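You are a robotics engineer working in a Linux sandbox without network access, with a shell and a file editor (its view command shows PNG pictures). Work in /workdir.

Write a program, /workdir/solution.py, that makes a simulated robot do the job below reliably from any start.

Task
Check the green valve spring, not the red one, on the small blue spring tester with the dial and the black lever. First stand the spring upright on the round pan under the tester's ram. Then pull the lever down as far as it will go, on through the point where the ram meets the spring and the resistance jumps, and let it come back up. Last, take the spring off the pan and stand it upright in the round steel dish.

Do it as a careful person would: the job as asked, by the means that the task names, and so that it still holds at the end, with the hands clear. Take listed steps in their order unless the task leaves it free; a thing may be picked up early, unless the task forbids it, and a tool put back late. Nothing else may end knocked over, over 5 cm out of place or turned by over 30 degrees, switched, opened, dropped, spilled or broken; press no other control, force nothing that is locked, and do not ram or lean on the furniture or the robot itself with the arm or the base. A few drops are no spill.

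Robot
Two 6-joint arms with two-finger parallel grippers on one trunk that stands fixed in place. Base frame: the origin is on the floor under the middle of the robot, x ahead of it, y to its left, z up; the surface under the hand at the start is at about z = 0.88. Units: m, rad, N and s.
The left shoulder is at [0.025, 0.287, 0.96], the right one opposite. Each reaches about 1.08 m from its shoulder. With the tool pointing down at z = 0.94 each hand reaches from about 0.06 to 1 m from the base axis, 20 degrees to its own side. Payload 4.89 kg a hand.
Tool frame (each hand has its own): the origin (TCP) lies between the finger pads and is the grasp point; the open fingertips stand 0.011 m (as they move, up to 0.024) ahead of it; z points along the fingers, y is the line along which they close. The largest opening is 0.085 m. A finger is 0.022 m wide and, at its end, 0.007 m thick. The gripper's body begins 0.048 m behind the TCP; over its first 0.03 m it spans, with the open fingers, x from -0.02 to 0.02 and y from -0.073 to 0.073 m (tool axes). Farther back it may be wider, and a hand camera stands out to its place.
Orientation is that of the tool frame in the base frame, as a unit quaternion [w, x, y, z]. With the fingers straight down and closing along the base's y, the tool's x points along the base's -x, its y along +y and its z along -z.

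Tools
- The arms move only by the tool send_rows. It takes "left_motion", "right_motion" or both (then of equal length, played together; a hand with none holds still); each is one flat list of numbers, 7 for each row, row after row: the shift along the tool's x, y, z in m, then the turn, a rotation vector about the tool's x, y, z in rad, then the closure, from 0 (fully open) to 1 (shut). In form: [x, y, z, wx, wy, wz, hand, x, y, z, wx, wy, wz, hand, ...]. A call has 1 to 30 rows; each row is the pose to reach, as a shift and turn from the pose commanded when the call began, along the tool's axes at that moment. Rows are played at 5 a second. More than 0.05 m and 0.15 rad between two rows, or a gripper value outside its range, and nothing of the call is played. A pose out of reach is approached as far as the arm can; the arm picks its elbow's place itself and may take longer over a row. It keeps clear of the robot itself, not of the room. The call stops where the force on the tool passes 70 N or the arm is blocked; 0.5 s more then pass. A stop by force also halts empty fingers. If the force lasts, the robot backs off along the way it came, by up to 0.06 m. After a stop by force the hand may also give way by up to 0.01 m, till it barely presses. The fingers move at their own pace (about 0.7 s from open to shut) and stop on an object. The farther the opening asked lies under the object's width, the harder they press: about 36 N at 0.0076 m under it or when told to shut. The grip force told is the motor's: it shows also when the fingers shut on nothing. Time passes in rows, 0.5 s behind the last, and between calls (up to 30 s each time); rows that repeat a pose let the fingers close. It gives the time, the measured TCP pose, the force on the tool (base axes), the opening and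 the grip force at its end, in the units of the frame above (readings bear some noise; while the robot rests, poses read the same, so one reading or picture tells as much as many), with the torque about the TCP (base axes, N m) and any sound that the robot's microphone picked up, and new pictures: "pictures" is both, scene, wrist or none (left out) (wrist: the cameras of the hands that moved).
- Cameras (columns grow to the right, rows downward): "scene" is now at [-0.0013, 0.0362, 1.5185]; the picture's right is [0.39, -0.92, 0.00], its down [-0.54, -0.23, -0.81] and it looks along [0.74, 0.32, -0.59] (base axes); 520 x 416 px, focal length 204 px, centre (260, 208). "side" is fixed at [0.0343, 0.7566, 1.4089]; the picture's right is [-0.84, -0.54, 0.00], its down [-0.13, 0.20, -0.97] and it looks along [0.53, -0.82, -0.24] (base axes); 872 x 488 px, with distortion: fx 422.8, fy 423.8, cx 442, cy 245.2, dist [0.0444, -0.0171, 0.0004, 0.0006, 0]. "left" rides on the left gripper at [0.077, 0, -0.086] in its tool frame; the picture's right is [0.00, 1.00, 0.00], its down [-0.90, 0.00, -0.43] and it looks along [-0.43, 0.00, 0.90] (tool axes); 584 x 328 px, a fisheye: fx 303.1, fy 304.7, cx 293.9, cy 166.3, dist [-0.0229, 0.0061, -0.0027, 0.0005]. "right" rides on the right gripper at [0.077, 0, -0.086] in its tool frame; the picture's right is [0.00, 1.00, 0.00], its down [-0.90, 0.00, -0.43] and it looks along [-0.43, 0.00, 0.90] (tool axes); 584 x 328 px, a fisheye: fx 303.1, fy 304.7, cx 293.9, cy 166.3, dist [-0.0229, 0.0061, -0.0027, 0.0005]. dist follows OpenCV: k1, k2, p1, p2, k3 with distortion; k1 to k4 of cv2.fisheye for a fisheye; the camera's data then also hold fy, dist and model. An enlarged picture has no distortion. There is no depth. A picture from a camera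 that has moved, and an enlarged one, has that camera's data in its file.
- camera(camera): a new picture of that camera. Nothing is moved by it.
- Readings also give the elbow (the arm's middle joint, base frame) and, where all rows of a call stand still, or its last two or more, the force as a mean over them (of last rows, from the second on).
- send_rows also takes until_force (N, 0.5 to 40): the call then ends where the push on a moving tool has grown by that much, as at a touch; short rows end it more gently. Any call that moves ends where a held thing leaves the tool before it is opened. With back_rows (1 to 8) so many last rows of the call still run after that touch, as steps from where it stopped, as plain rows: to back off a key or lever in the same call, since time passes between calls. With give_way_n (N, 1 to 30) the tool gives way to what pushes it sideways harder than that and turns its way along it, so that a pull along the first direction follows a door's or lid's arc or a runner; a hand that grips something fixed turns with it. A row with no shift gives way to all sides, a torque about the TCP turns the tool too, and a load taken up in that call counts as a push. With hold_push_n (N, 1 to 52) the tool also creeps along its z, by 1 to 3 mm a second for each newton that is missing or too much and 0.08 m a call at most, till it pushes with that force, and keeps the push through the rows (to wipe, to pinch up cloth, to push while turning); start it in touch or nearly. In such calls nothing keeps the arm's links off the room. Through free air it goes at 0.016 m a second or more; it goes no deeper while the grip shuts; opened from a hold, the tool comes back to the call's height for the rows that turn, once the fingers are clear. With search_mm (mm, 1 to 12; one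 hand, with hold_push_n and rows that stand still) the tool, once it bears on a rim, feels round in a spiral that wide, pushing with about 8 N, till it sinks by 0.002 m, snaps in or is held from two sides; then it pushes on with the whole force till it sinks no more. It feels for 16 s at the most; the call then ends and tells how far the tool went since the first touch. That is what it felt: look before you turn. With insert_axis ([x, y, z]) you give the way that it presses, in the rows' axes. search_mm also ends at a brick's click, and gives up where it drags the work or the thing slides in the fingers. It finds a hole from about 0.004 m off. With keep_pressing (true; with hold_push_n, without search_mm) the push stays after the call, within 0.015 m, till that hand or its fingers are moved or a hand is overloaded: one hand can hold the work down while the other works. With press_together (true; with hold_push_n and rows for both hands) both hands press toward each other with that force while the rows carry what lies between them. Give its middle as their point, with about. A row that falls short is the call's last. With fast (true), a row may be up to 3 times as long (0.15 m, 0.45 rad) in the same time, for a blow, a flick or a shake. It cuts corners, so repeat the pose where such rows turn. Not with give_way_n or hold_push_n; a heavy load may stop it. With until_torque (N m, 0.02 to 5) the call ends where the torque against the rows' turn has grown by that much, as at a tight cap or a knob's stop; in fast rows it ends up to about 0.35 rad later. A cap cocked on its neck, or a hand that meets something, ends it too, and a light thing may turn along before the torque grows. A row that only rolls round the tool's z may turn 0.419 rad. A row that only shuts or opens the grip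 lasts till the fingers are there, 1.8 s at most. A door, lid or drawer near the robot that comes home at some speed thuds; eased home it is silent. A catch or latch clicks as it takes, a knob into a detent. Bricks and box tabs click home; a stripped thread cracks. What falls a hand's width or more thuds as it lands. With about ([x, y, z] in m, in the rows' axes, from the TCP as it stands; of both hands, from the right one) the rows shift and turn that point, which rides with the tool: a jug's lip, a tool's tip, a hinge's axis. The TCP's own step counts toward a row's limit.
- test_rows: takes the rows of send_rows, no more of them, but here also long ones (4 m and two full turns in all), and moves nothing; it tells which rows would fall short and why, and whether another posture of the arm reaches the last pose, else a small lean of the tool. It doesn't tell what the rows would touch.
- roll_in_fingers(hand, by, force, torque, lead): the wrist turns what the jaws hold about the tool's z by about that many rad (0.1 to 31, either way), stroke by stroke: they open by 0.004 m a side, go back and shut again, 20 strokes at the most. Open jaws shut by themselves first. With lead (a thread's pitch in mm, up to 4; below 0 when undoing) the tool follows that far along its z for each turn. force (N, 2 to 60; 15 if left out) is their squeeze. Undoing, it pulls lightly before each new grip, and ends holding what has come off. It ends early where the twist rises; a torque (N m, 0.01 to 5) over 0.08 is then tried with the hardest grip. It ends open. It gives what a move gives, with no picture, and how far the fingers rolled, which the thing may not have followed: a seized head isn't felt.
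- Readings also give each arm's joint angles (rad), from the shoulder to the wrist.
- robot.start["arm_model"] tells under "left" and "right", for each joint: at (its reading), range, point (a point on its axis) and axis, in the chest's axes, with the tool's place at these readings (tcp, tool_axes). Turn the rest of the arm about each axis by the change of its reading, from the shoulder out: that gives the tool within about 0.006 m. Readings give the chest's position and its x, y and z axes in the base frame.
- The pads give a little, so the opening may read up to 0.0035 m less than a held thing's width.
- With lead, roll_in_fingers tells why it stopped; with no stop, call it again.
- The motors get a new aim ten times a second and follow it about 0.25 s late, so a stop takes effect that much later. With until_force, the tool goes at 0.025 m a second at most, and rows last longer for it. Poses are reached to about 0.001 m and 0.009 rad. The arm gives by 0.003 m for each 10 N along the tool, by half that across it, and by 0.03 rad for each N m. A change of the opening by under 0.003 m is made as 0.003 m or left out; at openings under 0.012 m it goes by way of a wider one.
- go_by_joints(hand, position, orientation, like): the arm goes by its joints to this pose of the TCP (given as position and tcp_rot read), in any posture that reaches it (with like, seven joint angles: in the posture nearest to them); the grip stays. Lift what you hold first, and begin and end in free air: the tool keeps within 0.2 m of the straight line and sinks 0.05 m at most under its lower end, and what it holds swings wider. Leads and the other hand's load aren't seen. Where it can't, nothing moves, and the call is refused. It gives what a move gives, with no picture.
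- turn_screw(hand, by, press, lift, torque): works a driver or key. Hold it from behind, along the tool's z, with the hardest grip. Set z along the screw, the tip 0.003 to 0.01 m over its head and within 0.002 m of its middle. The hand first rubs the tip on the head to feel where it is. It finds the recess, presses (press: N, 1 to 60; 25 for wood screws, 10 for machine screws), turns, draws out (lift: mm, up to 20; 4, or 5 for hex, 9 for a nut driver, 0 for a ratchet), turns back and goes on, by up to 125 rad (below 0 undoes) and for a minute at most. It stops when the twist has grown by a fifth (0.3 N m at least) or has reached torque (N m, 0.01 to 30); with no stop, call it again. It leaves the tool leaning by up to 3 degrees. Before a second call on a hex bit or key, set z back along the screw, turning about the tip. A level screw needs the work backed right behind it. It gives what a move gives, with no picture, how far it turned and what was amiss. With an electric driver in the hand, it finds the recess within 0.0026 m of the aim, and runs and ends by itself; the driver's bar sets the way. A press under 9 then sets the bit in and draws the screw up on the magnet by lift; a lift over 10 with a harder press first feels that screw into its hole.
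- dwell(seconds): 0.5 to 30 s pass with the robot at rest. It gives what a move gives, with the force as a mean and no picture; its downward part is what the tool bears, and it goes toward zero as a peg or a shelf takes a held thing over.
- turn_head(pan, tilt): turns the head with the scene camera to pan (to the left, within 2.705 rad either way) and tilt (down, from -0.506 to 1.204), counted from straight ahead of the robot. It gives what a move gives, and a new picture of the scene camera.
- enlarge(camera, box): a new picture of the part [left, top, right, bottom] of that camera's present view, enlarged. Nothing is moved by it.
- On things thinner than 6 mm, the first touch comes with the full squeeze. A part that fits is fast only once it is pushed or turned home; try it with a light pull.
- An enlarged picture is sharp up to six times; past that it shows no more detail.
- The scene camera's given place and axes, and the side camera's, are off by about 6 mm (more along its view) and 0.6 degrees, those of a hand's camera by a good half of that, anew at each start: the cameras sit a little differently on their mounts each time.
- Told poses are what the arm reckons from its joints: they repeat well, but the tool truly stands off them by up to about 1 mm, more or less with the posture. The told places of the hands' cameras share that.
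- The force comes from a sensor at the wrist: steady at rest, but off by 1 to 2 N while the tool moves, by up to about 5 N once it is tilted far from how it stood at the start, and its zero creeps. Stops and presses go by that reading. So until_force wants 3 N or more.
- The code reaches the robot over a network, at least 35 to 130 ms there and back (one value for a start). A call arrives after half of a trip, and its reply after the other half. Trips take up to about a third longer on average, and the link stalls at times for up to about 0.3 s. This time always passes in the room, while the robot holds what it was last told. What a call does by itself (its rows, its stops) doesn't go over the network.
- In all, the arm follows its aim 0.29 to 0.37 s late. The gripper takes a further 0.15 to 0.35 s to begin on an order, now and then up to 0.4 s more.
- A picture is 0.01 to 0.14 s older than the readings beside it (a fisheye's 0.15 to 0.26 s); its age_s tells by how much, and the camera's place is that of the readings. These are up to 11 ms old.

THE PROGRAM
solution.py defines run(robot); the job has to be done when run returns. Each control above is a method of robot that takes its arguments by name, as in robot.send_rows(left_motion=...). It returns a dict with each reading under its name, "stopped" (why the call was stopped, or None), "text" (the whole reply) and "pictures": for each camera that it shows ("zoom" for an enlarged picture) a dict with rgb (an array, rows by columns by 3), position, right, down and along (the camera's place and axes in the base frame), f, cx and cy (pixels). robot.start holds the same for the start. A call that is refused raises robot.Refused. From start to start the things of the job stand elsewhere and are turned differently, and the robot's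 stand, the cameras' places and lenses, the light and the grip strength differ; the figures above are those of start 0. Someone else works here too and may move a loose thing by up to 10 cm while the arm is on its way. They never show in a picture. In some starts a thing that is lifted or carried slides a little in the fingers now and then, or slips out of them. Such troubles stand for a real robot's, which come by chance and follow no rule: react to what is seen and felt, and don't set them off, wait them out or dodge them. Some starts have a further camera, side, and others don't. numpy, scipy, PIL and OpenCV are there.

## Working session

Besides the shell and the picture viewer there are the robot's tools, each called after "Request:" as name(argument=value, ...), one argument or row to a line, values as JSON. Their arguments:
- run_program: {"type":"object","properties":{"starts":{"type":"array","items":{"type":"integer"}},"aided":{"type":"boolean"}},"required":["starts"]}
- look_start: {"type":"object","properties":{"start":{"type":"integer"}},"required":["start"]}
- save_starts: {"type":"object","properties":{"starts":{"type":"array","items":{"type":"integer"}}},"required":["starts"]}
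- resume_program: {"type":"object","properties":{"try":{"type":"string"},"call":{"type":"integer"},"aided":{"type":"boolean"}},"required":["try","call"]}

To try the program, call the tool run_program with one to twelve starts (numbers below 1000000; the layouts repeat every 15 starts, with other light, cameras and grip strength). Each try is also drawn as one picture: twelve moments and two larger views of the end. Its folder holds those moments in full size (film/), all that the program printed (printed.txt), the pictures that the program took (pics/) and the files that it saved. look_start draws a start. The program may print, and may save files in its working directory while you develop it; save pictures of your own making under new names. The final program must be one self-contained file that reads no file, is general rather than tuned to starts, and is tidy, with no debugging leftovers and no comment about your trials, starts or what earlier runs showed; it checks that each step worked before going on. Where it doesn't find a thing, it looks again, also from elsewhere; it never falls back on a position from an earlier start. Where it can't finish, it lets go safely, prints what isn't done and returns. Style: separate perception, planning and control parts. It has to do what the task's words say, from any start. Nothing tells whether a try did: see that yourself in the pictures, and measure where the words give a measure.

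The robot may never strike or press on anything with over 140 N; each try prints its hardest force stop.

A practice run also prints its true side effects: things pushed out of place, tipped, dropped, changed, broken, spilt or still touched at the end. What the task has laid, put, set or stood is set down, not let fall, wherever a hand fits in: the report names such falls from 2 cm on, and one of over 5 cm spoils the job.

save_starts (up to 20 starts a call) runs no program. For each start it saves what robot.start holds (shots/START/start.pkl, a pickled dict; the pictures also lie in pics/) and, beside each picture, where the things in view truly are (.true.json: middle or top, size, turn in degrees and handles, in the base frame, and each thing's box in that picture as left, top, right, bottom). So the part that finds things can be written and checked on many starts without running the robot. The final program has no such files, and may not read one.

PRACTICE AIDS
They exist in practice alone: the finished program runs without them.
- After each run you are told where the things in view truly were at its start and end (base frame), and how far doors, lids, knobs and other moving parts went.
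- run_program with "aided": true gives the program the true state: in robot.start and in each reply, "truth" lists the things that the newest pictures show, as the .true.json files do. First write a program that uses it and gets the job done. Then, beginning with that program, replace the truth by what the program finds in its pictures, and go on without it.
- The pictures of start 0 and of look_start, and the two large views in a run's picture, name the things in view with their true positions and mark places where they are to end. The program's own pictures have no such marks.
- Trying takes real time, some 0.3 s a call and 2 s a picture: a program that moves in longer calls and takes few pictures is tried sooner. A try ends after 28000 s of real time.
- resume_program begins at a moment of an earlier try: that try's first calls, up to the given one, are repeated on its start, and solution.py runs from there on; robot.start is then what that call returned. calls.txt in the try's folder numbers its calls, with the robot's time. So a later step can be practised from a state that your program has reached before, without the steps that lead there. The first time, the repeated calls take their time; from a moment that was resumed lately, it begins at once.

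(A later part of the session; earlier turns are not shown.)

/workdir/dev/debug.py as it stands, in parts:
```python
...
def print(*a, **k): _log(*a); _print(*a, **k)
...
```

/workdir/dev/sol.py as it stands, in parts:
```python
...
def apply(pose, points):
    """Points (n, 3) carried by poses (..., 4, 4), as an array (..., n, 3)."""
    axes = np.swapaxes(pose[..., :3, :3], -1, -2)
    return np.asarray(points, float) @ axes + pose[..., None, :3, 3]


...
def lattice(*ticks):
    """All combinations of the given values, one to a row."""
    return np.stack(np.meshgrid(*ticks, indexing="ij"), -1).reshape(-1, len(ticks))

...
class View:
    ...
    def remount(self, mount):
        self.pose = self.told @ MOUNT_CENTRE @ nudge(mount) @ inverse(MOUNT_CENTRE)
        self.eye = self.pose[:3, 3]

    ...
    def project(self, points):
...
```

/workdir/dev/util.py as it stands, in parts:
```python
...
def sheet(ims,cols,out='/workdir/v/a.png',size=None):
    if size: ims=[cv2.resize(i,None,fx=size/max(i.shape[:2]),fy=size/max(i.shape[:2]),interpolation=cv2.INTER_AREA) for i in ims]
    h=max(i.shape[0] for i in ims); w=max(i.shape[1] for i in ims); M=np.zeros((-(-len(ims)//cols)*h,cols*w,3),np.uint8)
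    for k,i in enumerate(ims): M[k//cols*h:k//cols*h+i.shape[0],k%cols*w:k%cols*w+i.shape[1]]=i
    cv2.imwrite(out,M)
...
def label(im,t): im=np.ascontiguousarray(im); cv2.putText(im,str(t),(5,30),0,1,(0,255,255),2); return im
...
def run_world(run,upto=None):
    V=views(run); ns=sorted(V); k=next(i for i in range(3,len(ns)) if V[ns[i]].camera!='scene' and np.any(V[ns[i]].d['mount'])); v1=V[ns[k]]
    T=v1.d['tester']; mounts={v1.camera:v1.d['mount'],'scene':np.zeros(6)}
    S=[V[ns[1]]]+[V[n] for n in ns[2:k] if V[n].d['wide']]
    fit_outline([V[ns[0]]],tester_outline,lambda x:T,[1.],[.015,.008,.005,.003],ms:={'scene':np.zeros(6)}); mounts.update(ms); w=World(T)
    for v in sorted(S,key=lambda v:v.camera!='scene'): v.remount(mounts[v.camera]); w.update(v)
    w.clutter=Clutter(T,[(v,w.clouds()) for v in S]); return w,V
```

```bash
cd /workdir; sed -n 1,400p runs/028_start148/log.txt | grep -n "travel\|STOP\|miss\|Setback\|unload" | cut -c1-260 | head -60; sed -n 100,106p runs/028_start148/calls.txt | cut -c1-300
```

```text
2:[  3   0.0] travel 0.1s [-0.15 -0.15  0.85  0.7   1.57 -0.15] (67, 0.067)
3:[  4   8.0] travel 0.2s [ 0.54 -0.22  2.    0.21 -1.9  -0.  ] (151, 0.052)
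4:[ 10  17.9] travel 0.1s [ 0.47 -0.03  1.78 -0.23 -1.79  0.09] (32, 0.052)
5:[ 14  19.8] travel 0.1s [ 0.52  0.07  1.48 -0.76 -1.8   0.21] (31, 0.058)
6:[ 18  21.5] travel 0.1s [-0.06 -0.09  1.85 -0.31 -0.96 -0.3 ] (78, 0.058)
18:[ 23  41.0] travel 0.1s [-0.26 -0.18  2.32  0.1  -1.02 -0.26] (40, 0.038)
25:[ 35  62.0] unload 0.2s at [ 0.749 -0.054  0.992] z [ 0.7   0.59 -0.4 ] y [ 0.65 -0.76  0.  ] open 56 worth 9.1 q5 -1.0
26:[ 35  62.0] travel 0.2s [ 0.04  0.34  1.71 -0.02 -0.97 -0.3 ] (61, 0.027)
27:[ 36  62.0] STOP stopped in row 8 (right hand): the held thing left the tool; the commanded pose is now the
28:[ 36  66.9] move miss (array([-0.0001, -0.0006,  0.0006]), array([ 0.0011,  0.005 , -0.0043])) [-4.2  2.1 -1.2] [ 0.038  0.337  1.707 -0.033 -0.974 -0.298] 
29:[ 37  69.6] Setback: stopped in row 8 (right hand): the held thing left the tool; the commanded pose is now the measured one
33:[ 41  71.8] travel 0.1s [ 0.58  0.12  1.52 -0.84 -1.81  0.29] (82, 0.058)
37:[ 44  78.2] travel 3.5s [ 0.41  0.52  1.97  2.88  2.47 -2.05] None
38:[ 44  78.2] Setback: no free path was found
40:[ 44  78.2] travel 0.3s [ 0.32  0.52  1.67  2.21  2.27 -1.6 ] (198, 0.017)
43:[ 51 117.2] travel 2.2s [0.33 0.48 1.73 2.29 2.26 1.44] (153, 0.017)
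46:[ 56 136.3] travel 0.1s [0.35 0.46 1.78 2.38 2.26 1.36] (7, 0.026)
53:[ 68 169.9] unload 0.4s at [ 0.616 -0.239  0.921] z [-0.   -0.64 -0.77] y [ 1. -0. -0.] open 70 worth 18.8 q5 2.2
54:[ 68 169.9] travel 0.2s [0.43 0.53 1.43 1.62 2.2  2.11] (47, 0.011)
59:[ 75 183.3] STOP stopped in row 19 (right hand): the force on the tool changed by as much as was asked; the
62:[ 81 195.6] travel 0.2s [ 0.15 -0.06  1.94 -0.39 -1.68  0.09] (198, 0.026)
65:[ 87 218.7] travel 0.2s [ 0.06 -0.    2.03  2.39  1.58  0.03] (132, 0.067)
72:[101 252.1] unload 0.2s at [ 0.748 -0.061  0.993] z [ 0.46  0.81 -0.36] y [ 0.87 -0.5   0.  ] open 56 worth 9.7 q5 0.5
73:[101 252.1] travel 0.2s [-0.13  0.51  2.01  3.29  0.53  2.42] (97, 0.03)
74:[102 252.1] STOP stopped in row 11 (right hand): the held thing left the tool; the commanded pose is now th
75:[102 257.5] move miss (array([0.0079, 0.0481, 0.0352]), array([-0.2255,  0.6739,  1.3705])) [-3.1  1.6 -1.7] [-0.009  0.183  2.023  2.726  1.206  0.901] 
76:[103 260.2] Setback: stopped in row 11 (right hand): the held thing left the tool; the commanded pose is now the measured one
80:[107 262.3] travel 0.2s [ 0.58  0.12  1.52 -0.84 -1.81  0.29] (179, 0.058)
84:[113 278.7] travel 0.1s [-0.07 -0.23  1.84 -0.83 -1.52 -0.06] (63, 0.059)
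88:[117 284.1] travel 0.1s [ 0.67  0.47  1.06 -0.92 -1.46 -0.13] (93, 0.048)
92:[121 291.4] travel 0.1s [ 0.4   0.28  1.45 -0.51 -1.72  0.12] (51, 0.049)
96:[125 296.8] travel 0.1s [-0.03  0.25  1.35 -0.84 -1.55 -0.03] (35, 0.041)
100:[129 302.8] travel 0.1s [ 0.68  0.67  0.88 -0.71 -1.77  0.16] (77, 0.027)
104:[134 314.6] travel 0.1s [ 0.55 -0.22  2.    0.21 -1.9  -0.  ] (110, 0.033)
108:[138 322.7] travel 0.1s [ 0.47 -0.03  1.79 -0.22 -1.79  0.1 ] (32, 0.052)
112:[142 327.2] travel 0.1s [ 0.45  0.33  1.17 -1.   -1.71  0.19] (59, 0.059)
116:[146 333.2] travel 0.1s [-0.06 -0.1   1.86 -0.31 -0.96 -0.3 ] (100, 0.062)
120:[150 338.7] travel 0.1s [-0.15 -0.15  0.85  0.7   1.57 -0.15] (119, 0.067)
100 252.1 s send_rows
101 252.2 s enlarge
102 257.5 s send_rows
103 260.2 s send_rows
104 262.3 s send_rows
105 262.4 s enlarge
106 263.0 s camera
```

```bash
cd /workdir; cat src/c_things.py src/c_world.py src/c_zeyes.py
```

```text
def find_lever(view, tester):
    """How far down the lever is, going by the foot of the ram that it drives, or None."""
    def fit(drop):
        return fit_outline([view], ram_outline, lambda shift: tester @ pose_of(shift - drop * Z),
                           [0.001, 0.001, 0.004], [0.003, 0.002, 0.001])

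    pose, quality = max(map(fit, np.linspace(0, RAM_TRAVEL, 11)), key=lambda found: found[1])
    return (tester - pose)[2, 3] / RAM_TRAVEL * LEVER_TRAVEL if quality > 0.7 else None


# ---- The dish -------------------------------------------------------------------------

DISH_RING = turn(Z, np.arange(24) * np.pi / 12)[:, :, 0]
DISH_MOUTH = np.vstack([DISH_RING * radius + DISH_HEIGHT * Z for radius in (0.02, 0.045, 0.065)])
DISH_RIM = circle_outline(DISH_HEIGHT * Z, Z, DISH_RADIUS, 72)


def dish_likeness(view, tester, spots):
    """For each spot, how well the view shows a round of steel there with wood about it."""
    around = DISH_RING * (DISH_RADIUS + 0.014) + DISH_HEIGHT * Z / 2
    seen = view.free * (1 - view.cover([apply(tester, box.skin(0.05)) for box in (PLATE, BASE)]))
    steel, wood = np.maximum(view.maps[..., STEEL], view.maps[..., GREEN]), view.maps[..., WOOD]
    scores = 1.0 * (unit(view.eye - spots - DISH_HEIGHT * Z)[:, 2] > 0.3)  # none at a grazing angle
    for image, mask, points in ((steel, view.free, DISH_MOUTH), (wood, seen, around)):
        pixels = view.project(spots[:, None] + points)
        shown = view.sample(mask, pixels).mean(1)
        scores *= view.sample(image * mask, pixels).mean(1) / np.maximum(shown, 0.5)
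    return scores


def find_dish(view, tester, known=None):
    """The middle of the dish, or None."""
    def fit(guess, reaches):
        return fit_outline([view], lambda eye: DISH_RIM, lambda shift: pose_of(guess + [*shift, 0]),
                           [0.02, 0.02], reaches)

    spots = apply(tester, lattice(*WORK_AREA, [0]))
    spots = spots[Group(tester, [PLATE]).distance(spots) > DISH_FLOOR_RADIUS - 0.02]
    if known is not None:
        spots = spots[np.linalg.norm(spots - known, axis=1) < 0.14]
    likeness = dish_likeness(view, tester, spots)
    if likeness.max() < 0.55:
        return None
    guess = spots[likeness.argmax()]
    fits = [fit(guess, [0.014, 0.009, 0.005, 0.003])]
    starts = [guess, *(guess + 0.009 * DISH_RING[::4])]
    starts += [] if known is None else [np.array([*known[:2], guess[2]])]
    fits += [fit(start, [0.005, 0.004, 0.003]) for start in starts]
    poses, qualities = map(np.array, zip(*fits))
    shown = view.sample(view.free, view.project(apply(poses, DISH_RIM[:, :3]))).mean(1)
    scores = dish_likeness(view, tester, poses[:, :3, 3]) * qualities * shown
    needed = 0.45 if known is None else 0.33
    return poses[scores.argmax(), :3, 3] if scores.max() > needed else None


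def is_dish_gone(view, dish):
    """Whether bare wood shows where the dish's mouth should be."""
    pixels = view.project(dish + DISH_MOUTH)
    shown = view.sample(view.free, pixels).mean()
    wood = view.sample(view.free * view.maps[..., WOOD], pixels).mean()
    return unit(view.eye - dish - DISH_HEIGHT * Z)[2] > 0.3 and wood > max(0.4 * shown, 0.1)


# ---- The springs ----------------------------------------------------------------------

class SpringEvidence:
    """Scores poses of a spring by casting the rays of a patch of pixels at them."""

    def __init__(self, view, paint, middle, solids, cap_gain=0.5):
        half = 0.055 * view.pixels_per_metre(middle)
        pixels = view.project(middle) + lattice(*[np.linspace(-half, half, 44)] * 2)
        pixels = pixels[view.sample(view.free, pixels) > 0.5]
        self.view, self.rays = view, view.rays(pixels)
        self.cell = (2 * half / 43 / view.focal[0]) ** 2
        self.depth = trace(solids, view.eye, self.rays) + 0.004
        maps = view.sample(view.maps, pixels)
        self.painted = maps[:, paint]
        black = maps[:, DARK] * (1 - maps[:, WOOD])
        coil = 2 * self.painted - (1 - self.painted) * (1 - black)
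        cap = (1 + cap_gain) * maps[:, STEEL] * (1 - self.painted) - 1
        mirror = 0.2 * (1 - maps[:, WOOD]) - 0.1 - 2 * self.painted
        foot = 1.3 * black * (1 - self.painted) - 1
        hole = 3 * np.maximum(maps[:, DARK], self.painted) - 0.5
        self.gains = np.stack([foot, coil, cap, hole, mirror]).astype(np.float32)

    def parts(self, poses):
        """For each pose and ray, the part that it meets and whether that shows.

        0 is the foot, 1 the coil, 2 the cap, 3 its hole, and 4 either end of a lying
        spring, which may mirror the bench.
        """
        eye = rotate(np.swapaxes(poses[:, :3, :3], 1, 2), self.view.eye - poses[:, :3, 3])
        ex, ey, ez = eye.T[:, :, None].astype(np.float32)
        dx, dy, dz = np.moveaxis((self.rays @ poses[:, :3, :3]).astype(np.float32), -1, 0)
        flat = dx ** 2 + dy ** 2 + 1e-9
        closest = -(ex * dx + ey * dy) / flat
        inside = SPRING_RADIUS ** 2 - (ex + closest * dx) ** 2 - (ey + closest * dy) ** 2
        half = np.sqrt(np.maximum(inside, 0) / flat)
        ends = -ez / (dz + 1e-9), (SPRING_LENGTH - ez) / (dz + 1e-9)
        entry = np.maximum(closest - half, np.minimum(*ends))
        shown = (entry < np.minimum(closest + half, np.maximum(*ends))) & (entry < self.depth)
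        height = ez + entry * dz
        on_cap = height > SPRING_LENGTH - SPRING_DISC
        in_hole = on_cap & (np.hypot(ex + entry * dx, ey + entry * dy) < CAP_HOLE_RADIUS)
        parts = (height > SPRING_DISC).astype(int) + on_cap + in_hole
        return np.where((parts != 1) & (np.abs(poses[:, 2, 2:3]) < 0.5), 4, parts), shown

    def score(self, poses):
        parts, shown = self.parts(poses)
        return np.sum(self.gains[parts, np.arange(len(self.rays))] * shown, axis=1)

    def climb(self, place, values, steps):
        """The best pose near the given values, by ever finer grids, with its score."""
        grid = lattice(*[np.arange(-2, 3) * step if step else [0] for step in steps])
        for scale in (1, 0.5, 0.25, 0.1):
            scores = self.score(place(values + scale * grid))
            values = values + scale * grid[scores.argmax()]
        return values, scores.max()

    def convinced(self, pose):
        """Whether enough painted coil shows there, and little paint beside it."""
        parts, shown = self.parts(pose[None])
        coil = (shown & (parts == 1))[0]
        paint = self.painted[coil].sum()
        area = paint * self.cell * np.sum((pose[:3, 3] - self.view.eye) ** 2)
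        return (area > 6e-5 and paint > 0.2 * coil.sum() and paint > 0.5 * self.painted.sum()
                and self.score(pose[None])[0] > 0.1 * shown.sum())


def spring_outline(eye):
    cap = circle_outline(SPRING_LENGTH * Z, Z, SPRING_RADIUS, 40)
    foot = circle_outline(0 * Z, Z, SPRING_RADIUS, 32, colour=DARK)
    coil = Rod(SPRING_DISC * Z, (SPRING_LENGTH - SPRING_DISC) * Z, COIL_RADIUS)
    hole = circle_outline(SPRING_LENGTH * Z, Z, CAP_HOLE_RADIUS, 12)
    pieces = [cap, hole] if eye[2] > SPRING_LENGTH + 0.02 else [end_outline(cap, Z, eye)]
    pieces.append(end_outline(foot, -Z, eye))
    if np.hypot(*eye[:2]) > 2 * SPRING_RADIUS:
        pieces.append(rod_outline(coil, eye, 10))
    return np.vstack(pieces)


def resting_poses(values, tester, solids):
    """Spring poses for rows of x and y of its middle, its heading and its tilt."""
    axes = turn(Z, values[..., 2]) @ turn(Y, values[..., 3])
    middle = values[..., :3] * [1, 1, 0] + (tester[2, 3] + 0.1) * Z
    drop = np.minimum(trace(solids, middle, -Z), 0.1)
    rise = np.where(np.abs(axes[..., 2, 2]) > 0.5, SPRING_LENGTH / 2, SPRING_RADIUS)
    middle = middle + (rise - drop)[..., None] * Z
    return pose_of(middle - axes[..., 2] * SPRING_LENGTH / 2, axes)


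def paint_blobs(view, paint):
    """The middle pixels of the larger patches of a paint, largest first."""
    mask = (view.maps[..., paint] * view.free > 0.4).astype(np.uint8)
    count, labels = cv2.connectedComponents(cv2.dilate(mask, np.ones((9, 9))))
    areas = ndimage.sum_labels(mask, labels, np.arange(1, count))
    return [np.array(ndimage.center_of_mass(mask, labels, index + 1))[::-1]
            for index in np.argsort(-areas)[:5] if areas[index] > 8]


def spring_candidates(view, paint, tester, solids):
    """For the first patch of the paint that is a spring: each stance's pose, score and fit."""
    def place(values):
        return resting_poses(values, tester, solids)

    stances = [[(0, 0)], [(0, np.pi)]]
    stances += [[(heading + change, np.pi / 2) for change in (-0.26, 0, 0.26)]
                for heading in np.arange(4) * np.pi / 4]
    offsets = lattice(*[np.linspace(-0.018, 0.018, 5)] * 2)
    for blob in paint_blobs(view, paint):
        middles = [view.at_height(blob, tester[2, 3] + support + 0.022)
                   for support in (0, PAN_SEAT.end[2])]
        local = apply(inverse(tester), middles)
        if not in_work_area(local[0]) and BASE.distance(local[1]) > 0.06:
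            continue
        middles = middles if BASE.distance(local[1]) < 0.06 else middles[:1]
        evidence = SpringEvidence(view, paint, middles[-1], solids)
        fits = []
        for middle, stance in product(middles, stances):
            starts = np.array([(*spot, *way) for spot in middle[:2] + offsets for way in stance])
            start = starts[evidence.score(place(starts)).argmax()]
            fits.append(evidence.climb(place, start, [0.005, 0.005, 0.15 * (len(stance) > 1), 0]))
        best, top_score = max(fits, key=lambda fit: fit[1])
        if evidence.convinced(place(best)):
            return [(*fit_spring(view, place, each, solids), share * score / top_score)
                    for values, score in fits if score > 0.6 * top_score
                    for each, share in either_end(view, place, values)]
    return []


def rim_shine(view, spring):
    """How bright the picture is where the steel rim of the cap would be."""
    rings = np.vstack([circle_outline(height * Z, Z, SPRING_RADIUS, 40)
                       for height in SPRING_LENGTH + np.linspace(-0.006, 0.002, 7)])
    facing = dot(rings[:, 6:9], unit(apply(inverse(spring), [view.eye]) - rings[:, :3]))
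    pixels = view.project(apply(spring, rings[facing >= np.percentile(facing, 72), :3]))
    shine = view.sample(view.rgb[..., 2] * (1 - view.maps[..., WOOD]) * view.free, pixels)
    return np.percentile(shine, 92) + 10


def either_end(view, place, values):
    """A lying spring's values both ways round, each with how well its rims agree."""
    if not is_lying(place(values)):
        return [(values, 1.0)]
    both = values, values + [0, 0, np.pi, 0]
    shines = np.array([rim_shine(view, place(each)) for each in both])
    return [(each, share) for each, share in zip(both, shines / shines.max()) if share > 0.6]


def fit_spring(view, place, values, solids):
    """A spring's pose refined on the part of its outline that shows, and how well that fits."""
    guess = place(values)
    outline = spring_outline(apply(inverse(guess), [view.eye])[0])
    outline = outline[is_unscreened(view, apply(guess, outline[:, :3]), solids)]
    return fit_outline([view], lambda eye: outline, lambda change: place(values + [*change, 0]),
                       [0.002, 0.002, 0.05], [0.003, 0.002, 0.0012])


def find_spring(view, paint, tester, solids, expected=None):
    """The pose of the spring of that paint in any stance, or None, and how well it fits."""
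    def likelihood(candidate):
        pose, quality, score = candidate
        as_expected = expected is not None and is_same_stance(pose, expected, 0.012)
        usual = np.interp(pose[2, 2], [-1, 0, 1], [0.7, 1, 1.25])
        return score * np.sqrt(quality + 0.1) * usual * (1 + 0.5 * as_expected)

    candidates = spring_candidates(view, paint, tester, solids)
    best = max(candidates, key=likelihood, default=(None, 0))[:2]
    if not candidates or expected is None or not is_same_stance(best[0], expected, 0.03):
        return best
    middle, (x, y, z) = spring_middle(expected), expected[:3, 2]
    start = np.array([*middle[:2], np.arctan2(y, x), np.arctan2(np.hypot(x, y), z)])
    again = fit_spring(view, lambda values: resting_poses(values, tester, solids), start, solids)
    return again if again[1] > best[1] + 0.03 else best


def find_spring_by_outline(view, expected):
    """A spring's pose close to the expected one, for views that show no paint, or None."""
    pose, quality = fit_outline([view], spring_outline, lambda by: shifted(expected, [*by, 0]),
                                [0.003, 0.003], [0.005, 0.003, 0.002, 0.0012])
    return pose if quality > 0.64 else None


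def is_unscreened(view, points, solids):
    sights = points - view.eye
    return trace(solids, view.eye, unit(sights)) > np.linalg.norm(sights, axis=1) - 0.008


def is_in_sight(view, spring, solids):
    """Whether most of a spring would show in the view."""
    points = apply(spring, SPRING.skin(0.02))
    in_frame = view.sample(view.free, view.project(points))
    return np.mean(is_unscreened(view, points, solids) * in_frame) > 0.55


def between_fingers(held):
    """A spring's pose in the tool frame, squared up as the flat pads make it."""
    axis = unit(held[:3, 2] * (Y if is_held_by_ends(held) else X + Z))
    side = X if is_held_by_ends(held) else Y
    axes = np.column_stack([np.cross(side, axis), side, axis])
    return pose_of(spring_middle(held) * (X + Z) - axis * SPRING_LENGTH / 2, axes)


def find_held_spring(view, expected):
    """The green spring's pose in the tool frame, near the expected one, or None."""
    tool, centre = view.tool, pose_of(spring_middle(expected))

    def place(values):
        slide = pose_of(values[..., :3], turn(Y, values[..., 3]))
        return tool @ centre @ slide @ inverse(centre) @ expected

    fingers = [Group(tool, finger_boxes(view.opening))]
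    evidence = SpringEvidence(view, GREEN, (tool @ centre)[:3, 3], fingers, cap_gain=0.1)
    slides = np.linspace(-0.021, 0.021, 15)
    starts = lattice(slides, [0], slides, [*np.linspace(-0.9, 0.9, 13), np.pi])
    scores = evidence.score(place(starts))
    guesses = [np.zeros(4)]
    for _ in range(3):
        start = starts[scores.argmax()]
        guesses.append(evidence.climb(place, start, [0.002, 0.002, 0.002, 0.06])[0])
        scores[np.abs(starts - start) @ [1, 0, 1, 0.03] < 0.012] = -np.inf
    fits = [fit_outline([view], spring_outline, lambda change: place(guess + change),
                        [0.003, 0.003, 0.003, 0.08], [0.003, 0.002, 0.001, 0.0007])
            for guess in guesses]
    fits = [(pose, quality) for pose, quality in fits
            if quality > 0.4 and evidence.convinced(pose) and is_between_pads(inverse(tool) @ pose)]
    if not fits:
        return None
    pose, _ = max(fits, key=lambda fit: fit[1] * evidence.score(fit[0][None])[0]
                  * (1 + 0.2 * is_same_stance(fit[0], tool @ expected, 0.004)))
    return between_fingers(inverse(tool) @ pose)


# ---- Everything else on the bench -----------------------------------------------------

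class Clutter:
    """The room that other things may take up: all that hides the bench top's wood.

    Each sighting is a view with the point clouds of the known things in it, which count
    as see-through. What lies behind the work area is taken to be solid.
    """
    CELL = 0.01

    def __init__(self, tester, sightings):
        self.tester = tester
        ticks = [np.arange(-0.5, 0.16, self.CELL), np.arange(-0.7, 0.7, self.CELL),
                 np.arange(0, 0.36, self.CELL)]
        self.corner = np.array([tick[0] for tick in ticks])
        cells = apply(tester, lattice(*ticks)).reshape(*map(len, ticks), 3)
        clear = np.zeros(cells.shape[:3], bool)
        for view, known in sightings:
            see_through = cv2.dilate(view.cover(known), np.ones((7, 7))) > 0
            bare = (view.maps[..., WOOD] > 0.5) | see_through
            bare = cv2.morphologyEx(bare.astype(np.float32), cv2.MORPH_OPEN, np.ones((5, 5)))
            clear |= view.sample(bare * view.free, view.project(cells)) > 0.5
        self.wood = ndimage.binary_opening(clear[..., 0], np.ones((3, 3)), border_value=1)
        clear[..., 0] = self.wood
        on_bench = np.cumsum(self.wood[:, np.abs(ticks[1]) < 0.3].mean(1) > 0.5) > 2
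        self.front = ticks[0][on_bench.argmax()] - 2.5 * self.CELL
        taken = (np.cumsum(clear, axis=2) == 0) & on_bench[:, None, None]
        breadth = ndimage.maximum_filter(ndimage.distance_transform_edt(taken[..., 0]), 5)
        taken &= ticks[2] < 4 * self.CELL * breadth[..., None]  # nothing tall stands on a sliver
        taken[..., 1:] |= taken[..., :-1].copy()
        footprints = cv2.morphologyEx(np.uint8(taken[..., 0]), cv2.MORPH_CLOSE, np.ones((5, 5)))
        machines = cv2.morphologyEx(footprints, cv2.MORPH_OPEN, np.ones((13, 13))) > 0
        taken[machines] = True
        taken[:-3, :, 4:20] |= machines[3:, :, None]  # knobs and handles stand out at the front
        self.gaps = (ndimage.distance_transform_edt(~taken) - 0.5) * self.CELL

    def _indices(self, points):
        local = (points - self.tester[:3, 3]) @ self.tester[:3, :3]
        return local, np.moveaxis((local - self.corner) / self.CELL, -1, 0)

    def distance(self, points):
        local, indices = self._indices(points)
        inside = np.clip(indices.T, 0, np.array(self.gaps.shape) - 1).T
        gaps = np.hypot(ndimage.map_coordinates(self.gaps, inside, order=1),
                        np.linalg.norm(indices - inside, axis=0) * self.CELL)
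        return np.minimum(gaps, TESTER_BACK - local[..., 0])

    def inland(self, points):
        """How far each point is behind the bench's front edge."""
        return self._indices(points)[0][..., 0] - self.front

    def elbow_room(self, points):
        """How far the bare bench top reaches round each point."""
        room = ndimage.distance_transform_edt(self.wood) * self.CELL
        return ndimage.map_coordinates(room, self._indices(points)[1][:2], order=1)


@dataclass
class World:
    """What is known of the bench. A thing that has not been found is None."""
    tester: np.ndarray
    clutter: Clutter = None
    dish: np.ndarray = None
    dish_sure: bool = False
    green: np.ndarray = None
    reds: tuple = ()  # every place where a red spring was seen
    lever: float = 0.0

    def supports(self):
        """The things that a spring can stand on or be hidden by."""
        dish = [] if self.dish is None else [Group(pose_of(self.dish), DISH)]
        return [Group(self.tester, TESTER_BODY + (PAN_SEAT,))] + dish

    def obstacles(self):
        """All but the lever and the green spring, which the hand has to close in on."""
        bench = Box((-2, -2, 0), (2, 2, self.tester[2, 3]))
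        return self.supports() + [Group(red, [SPRING]) for red in self.reds] + [bench, self.clutter]

    def clouds(self):
        """Convex clouds of points that cover the known things."""
        placed = [(self.tester, TESTER_BODY), (self.tester @ lever_swing(self.lever), TESTER_LEVER),
                  *((spring, [SPRING]) for spring in (self.green, *self.reds)),
                  (None if self.dish is None else pose_of(self.dish), DISH)]
        return [apply(pose, solid.skin(0.02))
                for pose, solids in placed if pose is not None for solid in solids]

    def update(self, view, holding=False):
        """Take in what a view shows of the loose things; tells whether the green one shows."""
        dish = find_dish(view, self.tester, self.dish)
        if dish is not None:
            self.dish, self.dish_sure = dish, True
        elif self.dish_sure:
            self.dish_sure = not is_dish_gone(view, self.dish)
        red, quality = find_spring(view, RED, self.tester, self.supports())
        if red is not None:
            others = [old for old in self.reds
                      if np.linalg.norm(spring_middle(old) - spring_middle(red)) > 0.035]
            if quality > 0.6 or len(others) == len(self.reds):
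                self.reds = (*others, red)
        if holding:
            return False
        green, _ = find_spring(view, GREEN, self.tester, self.supports(), self.green)
        self.green = self.green if green is None else green
        return green is not None


class Eyes:
    """Takes pictures and keeps the corrections of the cameras' mounts."""

    def __init__(self, robot, hands):
        self.robot, self.hands = robot, hands
        self.mounts = {name: np.zeros(6) for name in ("scene", "left", "right")}
        self.head = View(robot.start["pictures"]["scene"], "scene")

    def _view(self, camera, box, **in_the_way):
        if box is None:
            picture = self.robot.camera(camera=camera)["pictures"][camera]
        else:
            box = [int(edge) for edge in box]
            picture = self.robot.enlarge(camera=camera, box=box)["pictures"]["zoom"]
        return View(picture, camera, self.mounts[camera], **in_the_way)

    def from_hand(self, hand, wide=False):
        """The hand camera's whole picture, or its middle square enlarged."""
        height, width = self.robot.start["pictures"][hand.name]["rgb"].shape[:2]
        box = None if wide else [(width - height) / 2, 0, (width + height) / 2, height]
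        return self._view(hand.name, box, tool=hand.pose, opening=hand.opening)

    def turn_head(self, pan, tilt):
        reply = self.robot.turn_head(pan=float(pan), tilt=float(np.clip(tilt, 0, 1.2)))
        self.head = View(reply["pictures"]["scene"], "scene")
        return self.head

    def face(self, point):
        x, y, z = point - self.head.eye
        self.turn_head(np.arctan2(y, x), np.arctan2(-z, np.hypot(x, y)))

    def frame(self, points):
        """The box of the head camera's picture in which the points show."""
        pixels = np.clip(self.head.project(points), 0, self.head.size)
        return [*pixels.min(0), *pixels.max(0)]

    def from_head(self, box=None):
        return self._view("scene", box, arms=[hand.balls() for hand in self.hands])

    def overview(self, tester):
        corners = apply(tester, lattice([-0.38, 0.12], [-0.48, 0.48], [0, 0.15]))
        return self.from_head(self.frame(corners))

    def search_tester(self):
        """The tester's pose to a centimetre or two, from the head camera, or None."""
        start_pan = np.arctan2(self.head.pose[1, 2], self.head.pose[0, 2])
        for turn_by, tilt in [(None, None), *product((0, 0.6, -0.6, 1.2, -1.2), (0.6, 0.35))]:
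            view = self.head if turn_by is None else self.turn_head(start_pan + turn_by, tilt)
            guess = spot_tester(view)
            if guess is None:
                continue
            self.face(apply(guess, [(-0.1, 0, 0.05)])[0])
            about = apply(guess, lattice([-0.16, 0.16], [-0.2, 0.2], [0, 0.33]))
            closer = self._view("scene", self.frame(about))
            tester, quality = fit_tester([closer], guess, [0.03, 0.02, 0.012, 0.008, 0.005])
            if quality > 0.5:
                return tester, closer
        return None
```

```bash
cd /workdir; grep -n "WORK_AREA\|TESTER_BACK\|in_work_area" src/*.py; cat dev/util.py; cat shots/13/pics/000_scene.true.json | head -c 1500; echo; cat dev/show.py
```

```text
src/b_shapes.py:45:TESTER_BACK = 0.15
src/c_perception.py:8:WORK_AREA = np.arange(-0.42, 0.14, 0.008), np.arange(-0.56, 0.56, 0.008)  # tester's frame
src/c_perception.py:11:def in_work_area(point):
src/c_perception.py:12:    return all(ticks[0] < value < ticks[-1] for ticks, value in zip(WORK_AREA, point))
src/c_things.py:38:    spots = apply(tester, lattice(*WORK_AREA, [0]))
src/c_things.py:175:        if not in_work_area(local[0]) and BASE.distance(local[1]) > 0.06:
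src/c_things.py:340:        return np.minimum(gaps, TESTER_BACK - local[..., 0])
import json,pickle,glob,time,sys,os
import sol
from sol import *
np.set_printoptions(precision=4,suppress=True,linewidth=170)
def pic(path):
    d=json.load(open(path[:-4]+'.json')); d['rgb']=cv2.imread(path)[...,::-1].copy(); return d
def hand_parts(p,opening=0.085):
    v=View(p,'x'); tool=v.told@inverse(HAND_CAMERA)
    return [apply(tool,b.skin(0.02)) for b in finger_boxes(opening)]
def truth(s):
    th={}
    for f in glob.glob(f'/workdir/shots/{s%15}/pics/*.true.json'):
        for t in json.load(open(f))['things']: th[t['name']]=t
    t=th['spring tester pan']; T=pose_of([*t['top'][:2],.88],turn(Z,(t['yaw']+90)*DEG))
    return T,np.array([*th['valve spring']['centre'][:2],.88]),np.array([*th['parts dish']['top'][:2],.88])
def draw(view,pose,outline,im=None,col=(0,255,0)):
    im=view.rgb[...,::-1].copy() if im is None else im
    o=outline(apply(inverse(pose),[view.eye])[0])
    for u in view.project(apply(pose,o[:,:3])):
        if np.all(np.abs(u)<5000): cv2.circle(im,tuple((u*16).astype(int)),20,col,-1,cv2.LINE_AA,4)
    return im
def sheet(ims,cols,out='/workdir/v/a.png',size=None):
    if size: ims=[cv2.resize(i,None,fx=size/max(i.shape[:2]),fy=size/max(i.shape[:2]),interpolation=cv2.INTER_AREA) for i in ims]
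    h=max(i.shape[0] for i in ims); w=max(i.shape[1] for i in ims); M=np.zeros((-(-len(ims)//cols)*h,cols*w,3),np.uint8)
    for k,i in enumerate(ims): M[k//cols*h:k//cols*h+i.shape[0],k%cols*w:k%cols*w+i.shape[1]]=i
    cv2.imwrite(out,M)
def mapsim(v):
    m=v.maps; cols=np.array([[255,80,0],[0,255,0],[0,0,255],[0,130,160],[255,255,255],[110,0,110],[0,0,0]],float)
    return np.clip(m@cols,0,255).astype(np.uint8)
def start(s): return pickle.load(open(f'/workdir/shots/{s}/start.pkl','rb'))
def arms(d):
    chest=pose_of(d['chest position'],np.array(d['chest axes']).T); return {n:Arm(d['arm_model'][n],chest) for n in('left','right')}
def scene_world(s):
    d=start(s); T,g,di=truth(s); v=View(d['pictures']['scene'],'scene'); mounts={'scene':np.zeros(6)}
    fit_outline([v],tester_outline,lambda x:T,[1.],[.025,.015,.008,.005],mounts)
    w=World(T); w.update(v); w.dish=di; w.green=pose_of(g); w.clutter=Clutter(T,[(v,w.clouds())]); return d,w,v
def views(run):
    out={}
    for d in pickle.load(open(sorted(glob.glob(f'/workdir/runs/{run}*/views.pkl'),key=len)[0],'rb')):
        R=d['told'][:3,:3]; p=dict(rgb=cv2.imdecode(d['rgb'],1),right=R[:,0],down=R[:,1],along=R[:,2],position=d['told'][:3,3],f=d['focal'][0],fy=d['focal'][1],cx=d['centre'][0]+.5,cy=d['centre'][1]+.5)
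        if d['fisheye'] is not None: p.update(dist=d['fisheye'],model='fisheye')
        v=View(p,d['camera'],d['mount'],*(() if d['camera']=='scene' else (d['tool'],d['opening']))); v.arms=[Balls(*a) for a in d.get('arms',[])]; v.d=d; out[d['n']]=v
    return out
def label(im,t): im=np.ascontiguousarray(im); cv2.putText(im,str(t),(5,30),0,1,(0,255,255),2); return im
def greens(v): return [np.array(t['centre']) for t in v.d['truth'] if t['name']=='valve spring']
def run_world(run,upto=None):
    V=views(run); ns=sorted(V); k=next(i for i in range(3,len(ns)) if V[ns[i]].camera!='scene' and np.any(V[ns[i]].d['mount'])); v1=V[ns[k]]
    T=v1.d['tester']; mounts={v1.camera:v1.d['mount'],'scene':np.zeros(6)}
    S=[V[ns[1]]]+[V[n] for n in ns[2:k] if V[n].d['wide']]
    fit_outline([V[ns[0]]],tester_outline,lambda x:T,[1.],[.015,.008,.005,.003],ms:={'scene':np.zeros(6)}); mounts.update(ms); w=World(T)
    for v in sorted(S,key=lambda v:v.camera!='scene'): v.remount(mounts[v.camera]); w.update(v)
    w.clutter=Clutter(T,[(v,w.clouds()) for v in S]); return w,V
{"time_s": 0.0, "things": [{"name": "valve spring", "centre": [0.535, -0.256, 0.897], "size": [0.036, 0.034, 0.034], "yaw": -72.0, "tilt": 0, "foot_top_z": [0.88, 0.914], "box": [280, 222, 289, 234]}, {"name": "spring tester pan", "top": [0.755, -0.05, 0.965], "size": [0.044, 0.044], "yaw": -90.0}, {"name": "spring tester lever", "centre": [0.696, -0.096, 1.235], "handles": [[0.677, -0.096, 1.262]], "moves": "turns", "axis": [0.0, -1.0, 0.0], "pivot": [0.77, -0.096, 1.13], "now": -0.0, "shut_open": [0.0, 75.0], "box": [229, 118, 238, 159]}, {"name": "parts dish", "top": [0.557, 0.171, 0.894], "size": [0.094, 0.094], "yaw": 66.0}]}
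from util import *
ims=[]
for a in sys.argv[2:]:
    r,ns=a.split(':'); V=views(r)
    for n in ns.split(','):
        ims.append(label(V[int(n)].rgb[...,::-1],r[-2:]+':'+n))
c=int(sys.argv[1]); sheet(ims,c,size=min(584,1500//c))
```

```bash
cd /workdir; grep -v "aim\|travel" runs/028_start145/log.txt | cut -c1-200 | tail -50; cat src/b_shapes.py
```

```text
[ 22  24.6]  see#21 right G (array([ 0.563, -0.043,  0.899]), 1) R [ 0.59  -0.173  0.899] D [0.63  0.146 0.896]
[ 22  24.6] survey True right tester [ 0.756  -0.0502  0.882 ] yaw -0.08 mount [-0.0036 -0.0043  0.0009 -0.0007  0.0011  0.003 ]
[ 22  24.6] transfer 1.5s ('at [ 0.558 -0.049  0.908] z [ 0.59  0.71 -0.39] y [ 0.77 -0.64  0.  ] open 56 worth 9.5 q5 -0.8', True)
[ 25  44.2]  see#25 right G (array([ 0.563, -0.044,  0.899]), 1) R [ 0.588 -0.174  0.899] D [0.628 0.141 0.896]
[ 27  50.4]  see#27 right G (array([ 0.563, -0.044,  0.899]), 1) R - D [0.628 0.143 0.896]
[ 30  57.7]  see#30 right G (array([ 0.563, -0.044,  0.899]), 1) R - D [0.628 0.141 0.896]
[ 31  61.1] clasp True 0.0357 40.9 F [-2.7  0.5  0.5]
[ 35  66.9]  see#35 right G - R - D [0.628 0.142 0.896]
[ 35  66.9] grip True c [-6.8  0.  12.4] pitch 23.9 true [] w 0.0357
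[ 35  66.9] unload 0.2s at [ 0.749 -0.056  0.995] z [ 0.7   0.59 -0.41] y [ 0.64 -0.77  0.  ] open 56 worth 7.6 q5 -1.0
[ 37  72.6]  see#37 right G - R - D -
[ 37  72.6] grip True c [-7.6  0.  12.3] pitch 22.3 true [] w 0.0357
[ 39  77.3]  see#39 right G - R - D -
[ 39  77.3] grip True c [-6.5  0.  12. ] pitch 24.1 true [] w 0.0357
[ 41  81.1] STOP stopped in row 9 (right hand): the force on the tool changed by as much as was asked; the 
[ 41  83.7] feel True left 33.2 F [-1.4  0.4  2. ] T [-0.12 -0.01 -0.16]
[ 46  90.6]  see#46 right G (array([ 0.755, -0.052,  0.984]), 1) R - D -
[ 46  90.6] lever 1.1s at [ 0.67  -0.098  1.277] z [-0.13  0.79 -0.61] y [0.71 0.5  0.5 ] open 56 worth 36.2 q5 0.7
[ 52 111.6] clasp True 0.0252 40.0 F [-7.8 -2.2  0.9]
[ 86 175.7] lever at 0.1
[ 87 175.7]  see#87 right G (array([ 0.755, -0.052,  0.984]), 1) R - D -
[ 87 175.7] transfer 2.2s ('at [ 0.748 -0.054  1.001] z [ 0.88  0.32 -0.34] y [ 0.34 -0.94  0.  ] open 56 worth 6.8 q5 -1.5', True)
[ 90 186.5]  see#90 right G (array([ 0.754, -0.052,  0.984]), 1) R - D -
[ 92 193.3]  see#92 right G (array([ 0.754, -0.051,  0.984]), 1) R - D -
[ 96 203.5] clasp True 0.0339 40.1 F [-2.2  0.1  1.6]
[100 208.9]  see#100 right G - R - D -
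[100 208.9] grip True c [-13.9   0.   15.2] pitch 21.0 true [] w 0.0339
[100 208.9] unload 0.6s at [0.629 0.145 0.931] z [ 0.47  0.81 -0.36] y [ 0.87 -0.5   0.  ] open 56 worth 13.4 q5 -0.9
[102 213.3]  see#102 right G - R - D -
[102 213.3] grip True c [-17.1   0.   17.4] pitch 19.7 true [] w 0.0339
[104 218.2]  see#104 right G - R - D -
[104 218.2] grip True c [-16.1   0.   16.5] pitch 21.3 true [] w 0.0339
[107 224.6] STOP stopped in row 5 (right hand): the force on the tool changed by as much as was asked; the 
[107 226.2] feel True left 54.8 F [-2.6  0.5  3.6] T [-0.08 -0.09 -0.28]
[107 226.2] Setback: the spring did not touch down at the expected height
[112 232.4]  see#112 right G - R - D UNSURE
[112 232.4] grip False c [-35.4   0.   29.1] pitch 20.6 true [] w 0.0339
[113 232.4]  see#113 right G - R - D UNSURE
[114 232.4]  see#114 right G - R - D UNSURE
[115 232.4]  see#115 scene G - R - D [0.617 0.121 0.896]
[115 232.4] unload 0.7s at [0.604 0.097 0.956] z [ 0.47  0.81 -0.35] y [ 0.87 -0.5   0.  ] open 56 worth 12.5 q5 -0.8
[117 242.0]  see#117 right G - R - D -
[117 242.0] grip True c [-35.8   0.   29.7] pitch 21.6 true [] w 0.0339
[119 246.6]  see#119 right G - R - D -
[119 246.6] grip True c [-36.3   0.   29.9] pitch 21.4 true [] w 0.0339
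[122 252.9] STOP stopped in row 25 (right hand): the force on the tool changed by as much as was asked; the
[122 258.5] feel True left 30.4 F [-1.5  0.6  2.9] T [-0.05 -0.1  -0.18]
[128 267.0]  see#128 right G (array([0.61 , 0.11 , 0.913]), 1) R - D [0.614 0.12  0.896]
[131 278.1] Done: the spring was tested and stands in the dish.
[131 278.1] END
# ======================================================================================
# Shapes of the things and of the hand
# ======================================================================================

BENCH_HEIGHT = 0.88  # nominal; the fit of the tester gives the real one

# The spring's frame: origin under its foot, z up to its steel cap.
SPRING_RADIUS = 0.018
SPRING_LENGTH = 0.0485
SPRING_DISC = 0.0035
CAP_HOLE_RADIUS = 0.004
COIL_RADIUS = 0.0172
SPRING = Rod(0 * Z, SPRING_LENGTH * Z, SPRING_RADIUS)
UPSIDE_DOWN = pose_of(SPRING_LENGTH * Z, turn(Y, np.pi))

# The dish's frame: origin on the bench under its middle.
DISH_RADIUS = 0.075
DISH_HEIGHT = 0.041
DISH_FLOOR = 0.014
DISH_FLOOR_RADIUS = 0.064
DISH = (Rod(0 * Z, DISH_FLOOR * Z, DISH_FLOOR_RADIUS),
        Rod(0 * Z, 0.028 * Z, DISH_RADIUS - 0.002, DISH_FLOOR_RADIUS + 0.002),
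        Rod(0.028 * Z, DISH_HEIGHT * Z, DISH_RADIUS, DISH_FLOOR_RADIUS + 0.004))

# The tester's frame: origin on the bench under the pan, x to its back, z up.
PLATE = Box((-0.084, -0.09, 0.0), (0.144, 0.09, 0.005))
BASE = Box((-0.06, -0.065, 0.0), (0.115, 0.065, 0.07))
HEAD = Box((-0.025, -0.03, 0.2165), (0.11, 0.03, 0.276))
CASTING_FILLET = 0.008
PAN = Rod(0.07 * Z, 0.0795 * Z, 0.04)
PAN_SEAT = Rod(PAN.start, 0.085 * Z, PAN.radius)  # a spring's foot rests at its top
RAM_FOOT = Rod(0.156 * Z, 0.163 * Z, 0.0335)
RAM = Rod(0.163 * Z, 0.31 * Z, 0.009)
RAM_TRAVEL = 0.04
COLUMN = Rod(np.array([0.085, 0, 0.07]), np.array([0.085, 0, 0.3]), 0.016)
DIAL = Rod(np.array([-0.059, 0, 0.037]), np.array([-0.067, 0, 0.0394]), 0.034)
DIAL_FACE_RADIUS = 0.03
PIVOT = np.array([0.015, -0.046, 0.25])
HUB = Rod(PIVOT + 0.02 * Y, PIVOT - 0.012 * Y, 0.015)
LEVER_RISE = 55 * DEG
LEVER_TRAVEL = 75 * DEG
LEVER_REST = turn(Y, LEVER_RISE) @ -X
LEVER_SHAFT = Rod(PIVOT, PIVOT + 0.12 * LEVER_REST, 0.008)
LEVER_HANDLE = Rod(PIVOT + 0.115 * LEVER_REST, PIVOT + 0.2 * LEVER_REST, 0.0135)
TESTER_BACK = 0.15
TESTER_BODY = (PLATE, BASE, HEAD, PAN, RAM_FOOT, RAM, COLUMN, DIAL, HUB)
TESTER_LEVER = (LEVER_SHAFT, LEVER_HANDLE)

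# The robot's beam and camera mast in the base frame, and its hand in the tool frame.
TRUNK = (Box((-0.2, -0.58, 0.0), (0.2, 0.58, 0.82)), Rod(0.8 * Z, 1.65 * Z, 0.09))
FULL_OPENING = 0.085
OPEN_PAD = Box((-0.011, 0.0425, -0.0265), (0.011, 0.0492, 0.011))
HAND_CAMERA = pose_of((0.077, 0, -0.086),
                      np.column_stack([Y, unit((-0.9, 0, -0.43)), unit((-0.43, 0, 0.9))]))


def lever_swing(angle):
    """How the lever and whatever holds it move, in the tester's frame, when pulled down."""
    return pose_of(PIVOT) @ pose_of(axes=turn(-Y, angle)) @ pose_of(-PIVOT)


def finger_boxes(opening):
    """Pads, knuckles and links of both fingers in the tool frame."""
    half = opening / 2
    tip = 0.024 - 0.013 * (opening / FULL_OPENING) ** 2
    spans = [(0.011, half, half + 0.008, tip - 0.04, tip),
             (0.008, half + 0.004, half + 0.013, tip - 0.045, tip - 0.008),
             (0.0145, 0.8 * half, half + 0.014, tip - 0.056, tip - 0.038),
             (0.0195, 0.007, 0.7 * half + 0.016, -0.08, tip - 0.056),
             (0.012, half, half + 0.0315, tip - 0.07, tip - 0.045),
             (0.0135, 0.03, max(0.069, half + 0.031), -0.094, -0.052)]
    return [Box((-x, min(side * a, side * b), back), (x, max(side * a, side * b), front))
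            for side in (-1, 1) for x, a, b, back, front in spans]


HAND_BODY = (Box((-0.02, -0.043, -0.095), (0.02, 0.043, -0.048)),
             Box((-0.028, -0.038, -0.095), (0.028, 0.038, -0.078)),
             Rod(-0.094 * Z, -0.19 * Z, 0.039),
             Box((-0.054, -0.032, -0.12), (-0.03, 0.032, -0.08)),
             Rod(np.array([0.0766, 0, -0.0852]), np.array([0.088, 0, -0.109]), 0.016),
             Rod(np.array([0.037, 0, -0.12]), np.array([0.075, 0, -0.1]), 0.007))
HAND_BALLS = Balls(np.array([[0, 0, -0.15], [-0.01, 0, -0.1], [0.082, 0, -0.097], [0, 0, -0.005],
                             [0, 0.04, -0.055], [0, -0.04, -0.055]]),
                   np.array([0.045, 0.052, 0.024, 0.05, 0.038, 0.038]))


@lru_cache
def hand_points(opening):
    """Points spread over the outside of the hand."""
    fingers = finger_boxes(opening)
    points = np.vstack([box.skin(0.013) for box in fingers]
                       + [part.skin(0.018) for part in HAND_BODY])
    return points[nearest(fingers + list(HAND_BODY), points) > -0.001]


def spring_middle(pose):
    return apply(pose, [SPRING_LENGTH / 2 * Z])[..., 0, :]


def is_held_by_ends(held):
    return abs(held[1, 2]) > 0.7


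def is_between_pads(held):
    axis = apply(held, np.linspace(SPRING.start, SPRING.end, 20))
    return Box((-0.011, -0.02, -0.018), (0.011, 0.02, 0.022)).distance(axis).min() < 0.006


def is_upright(pose):
    return pose[2, 2] > 0.9


def is_lying(pose):
    return abs(pose[2, 2]) < 0.5


def is_same_stance(pose, other, distance):
    return (np.linalg.norm(spring_middle(pose) - spring_middle(other)) < distance
            and pose[:3, 2] @ other[:3, 2] > 0.98)
```

```bash
cd /workdir/dev; cat > b1.py <<'E'
from util import *
ims=[]
runs=['028_start148','028_start145','028_start142','028_start143','028_start144','028_start146']
for r in runs:
    w,V=run_world(r); T=w.tester
    ns=[n for n in sorted(V) if V[n].camera!='scene' and V[n].d['wide']]
    v=V[ns[2]]
    v.remount(V[max(n for n in V if V[n].camera==v.camera)].d['mount'])
    im=v.rgb[...,::-1].copy()
    for x,c in ((.15,(0,255,0)),(.2,(0,255,255)),(.25,(0,0,255)),(.3,(255,0,255))):
        for u in v.project(apply(T,lattice([x],np.arange(-.6,.6,.02),[0]))):
            if np.all(np.abs(u)<5000): cv2.circle(im,tuple(u.astype(int)),1,c,-1)
    ims.append(label(im,r[-3:]))
sheet(ims,2)
E
python b1.py
```

```text
(no output)
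```

View /workdir/v/a.png

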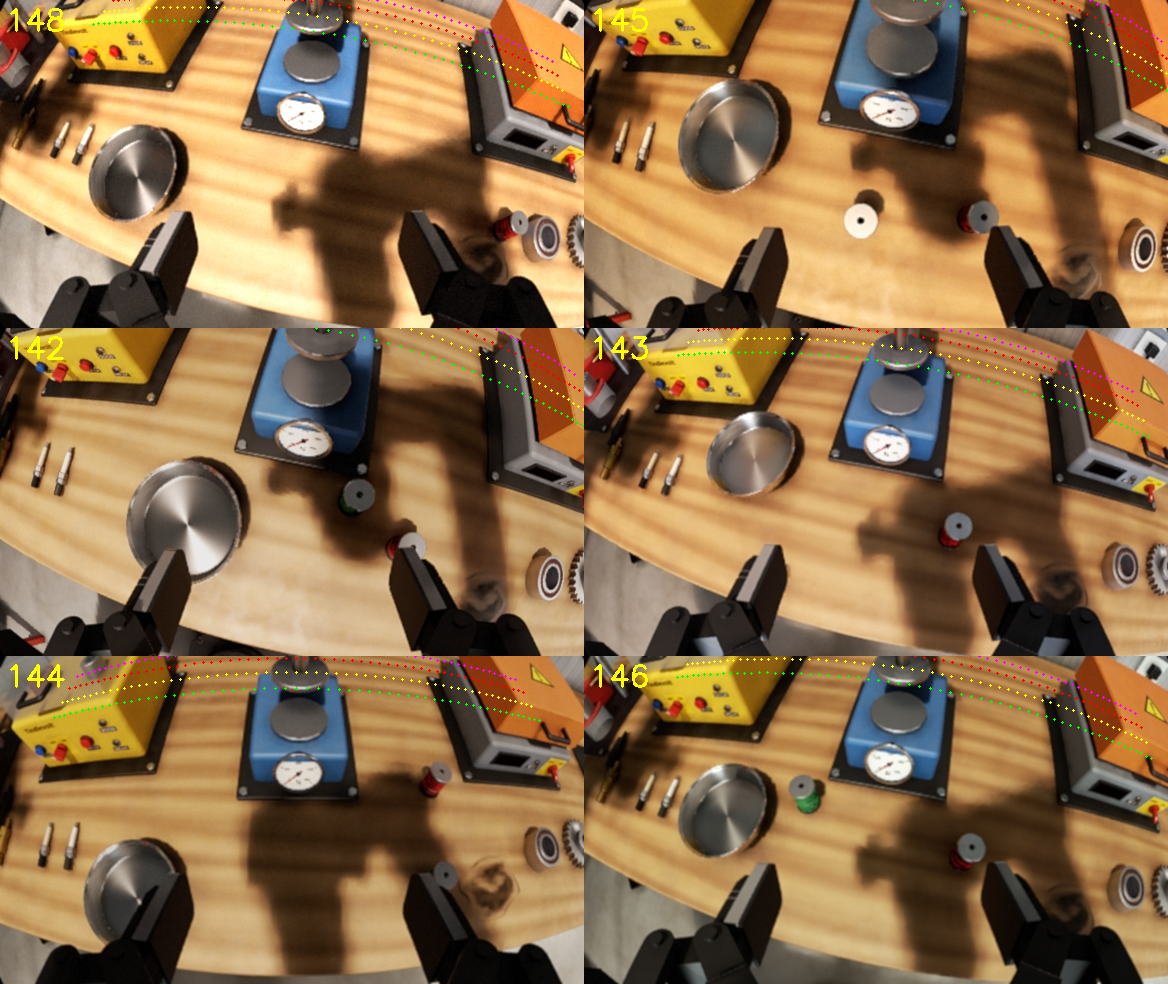

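```bash
cd /workdir/dev; cat > b2.py <<'E'
from util import *
ims=[]
runs=['028_start148','028_start145','028_start142','028_start143','028_start144','028_start146']
for r in runs:
    w,V=run_world(r); T=w.tester
    ns=[n for n in sorted(V) if V[n].camera=='scene']
    v=V[ns[1]]
    im=v.rgb[...,::-1].copy()
    for x,c in ((.15,(0,255,0)),(.2,(0,255,255)),(.25,(0,0,255)),(.3,(255,0,255)),(.35,(255,255,255))):
        for u in v.project(apply(T,lattice([x],np.arange(-.6,.6,.02),[0]))):
            if np.all(np.abs(u)<5000): cv2.circle(im,tuple(u.astype(int)),1,c,-1)
    ims.append(label(im,r[-3:])); print(im.shape, w.clutter.front)
sheet(ims,2,size=700)
E
python b2.py
```

```text
(416, 520, 3) -0.3649999999999999
(416, 520, 3) -0.3649999999999999
(416, 520, 3) -0.3649999999999999
(416, 520, 3) -0.3649999999999999
(416, 520, 3) -0.3649999999999999
(416, 520, 3) -0.3649999999999999
```

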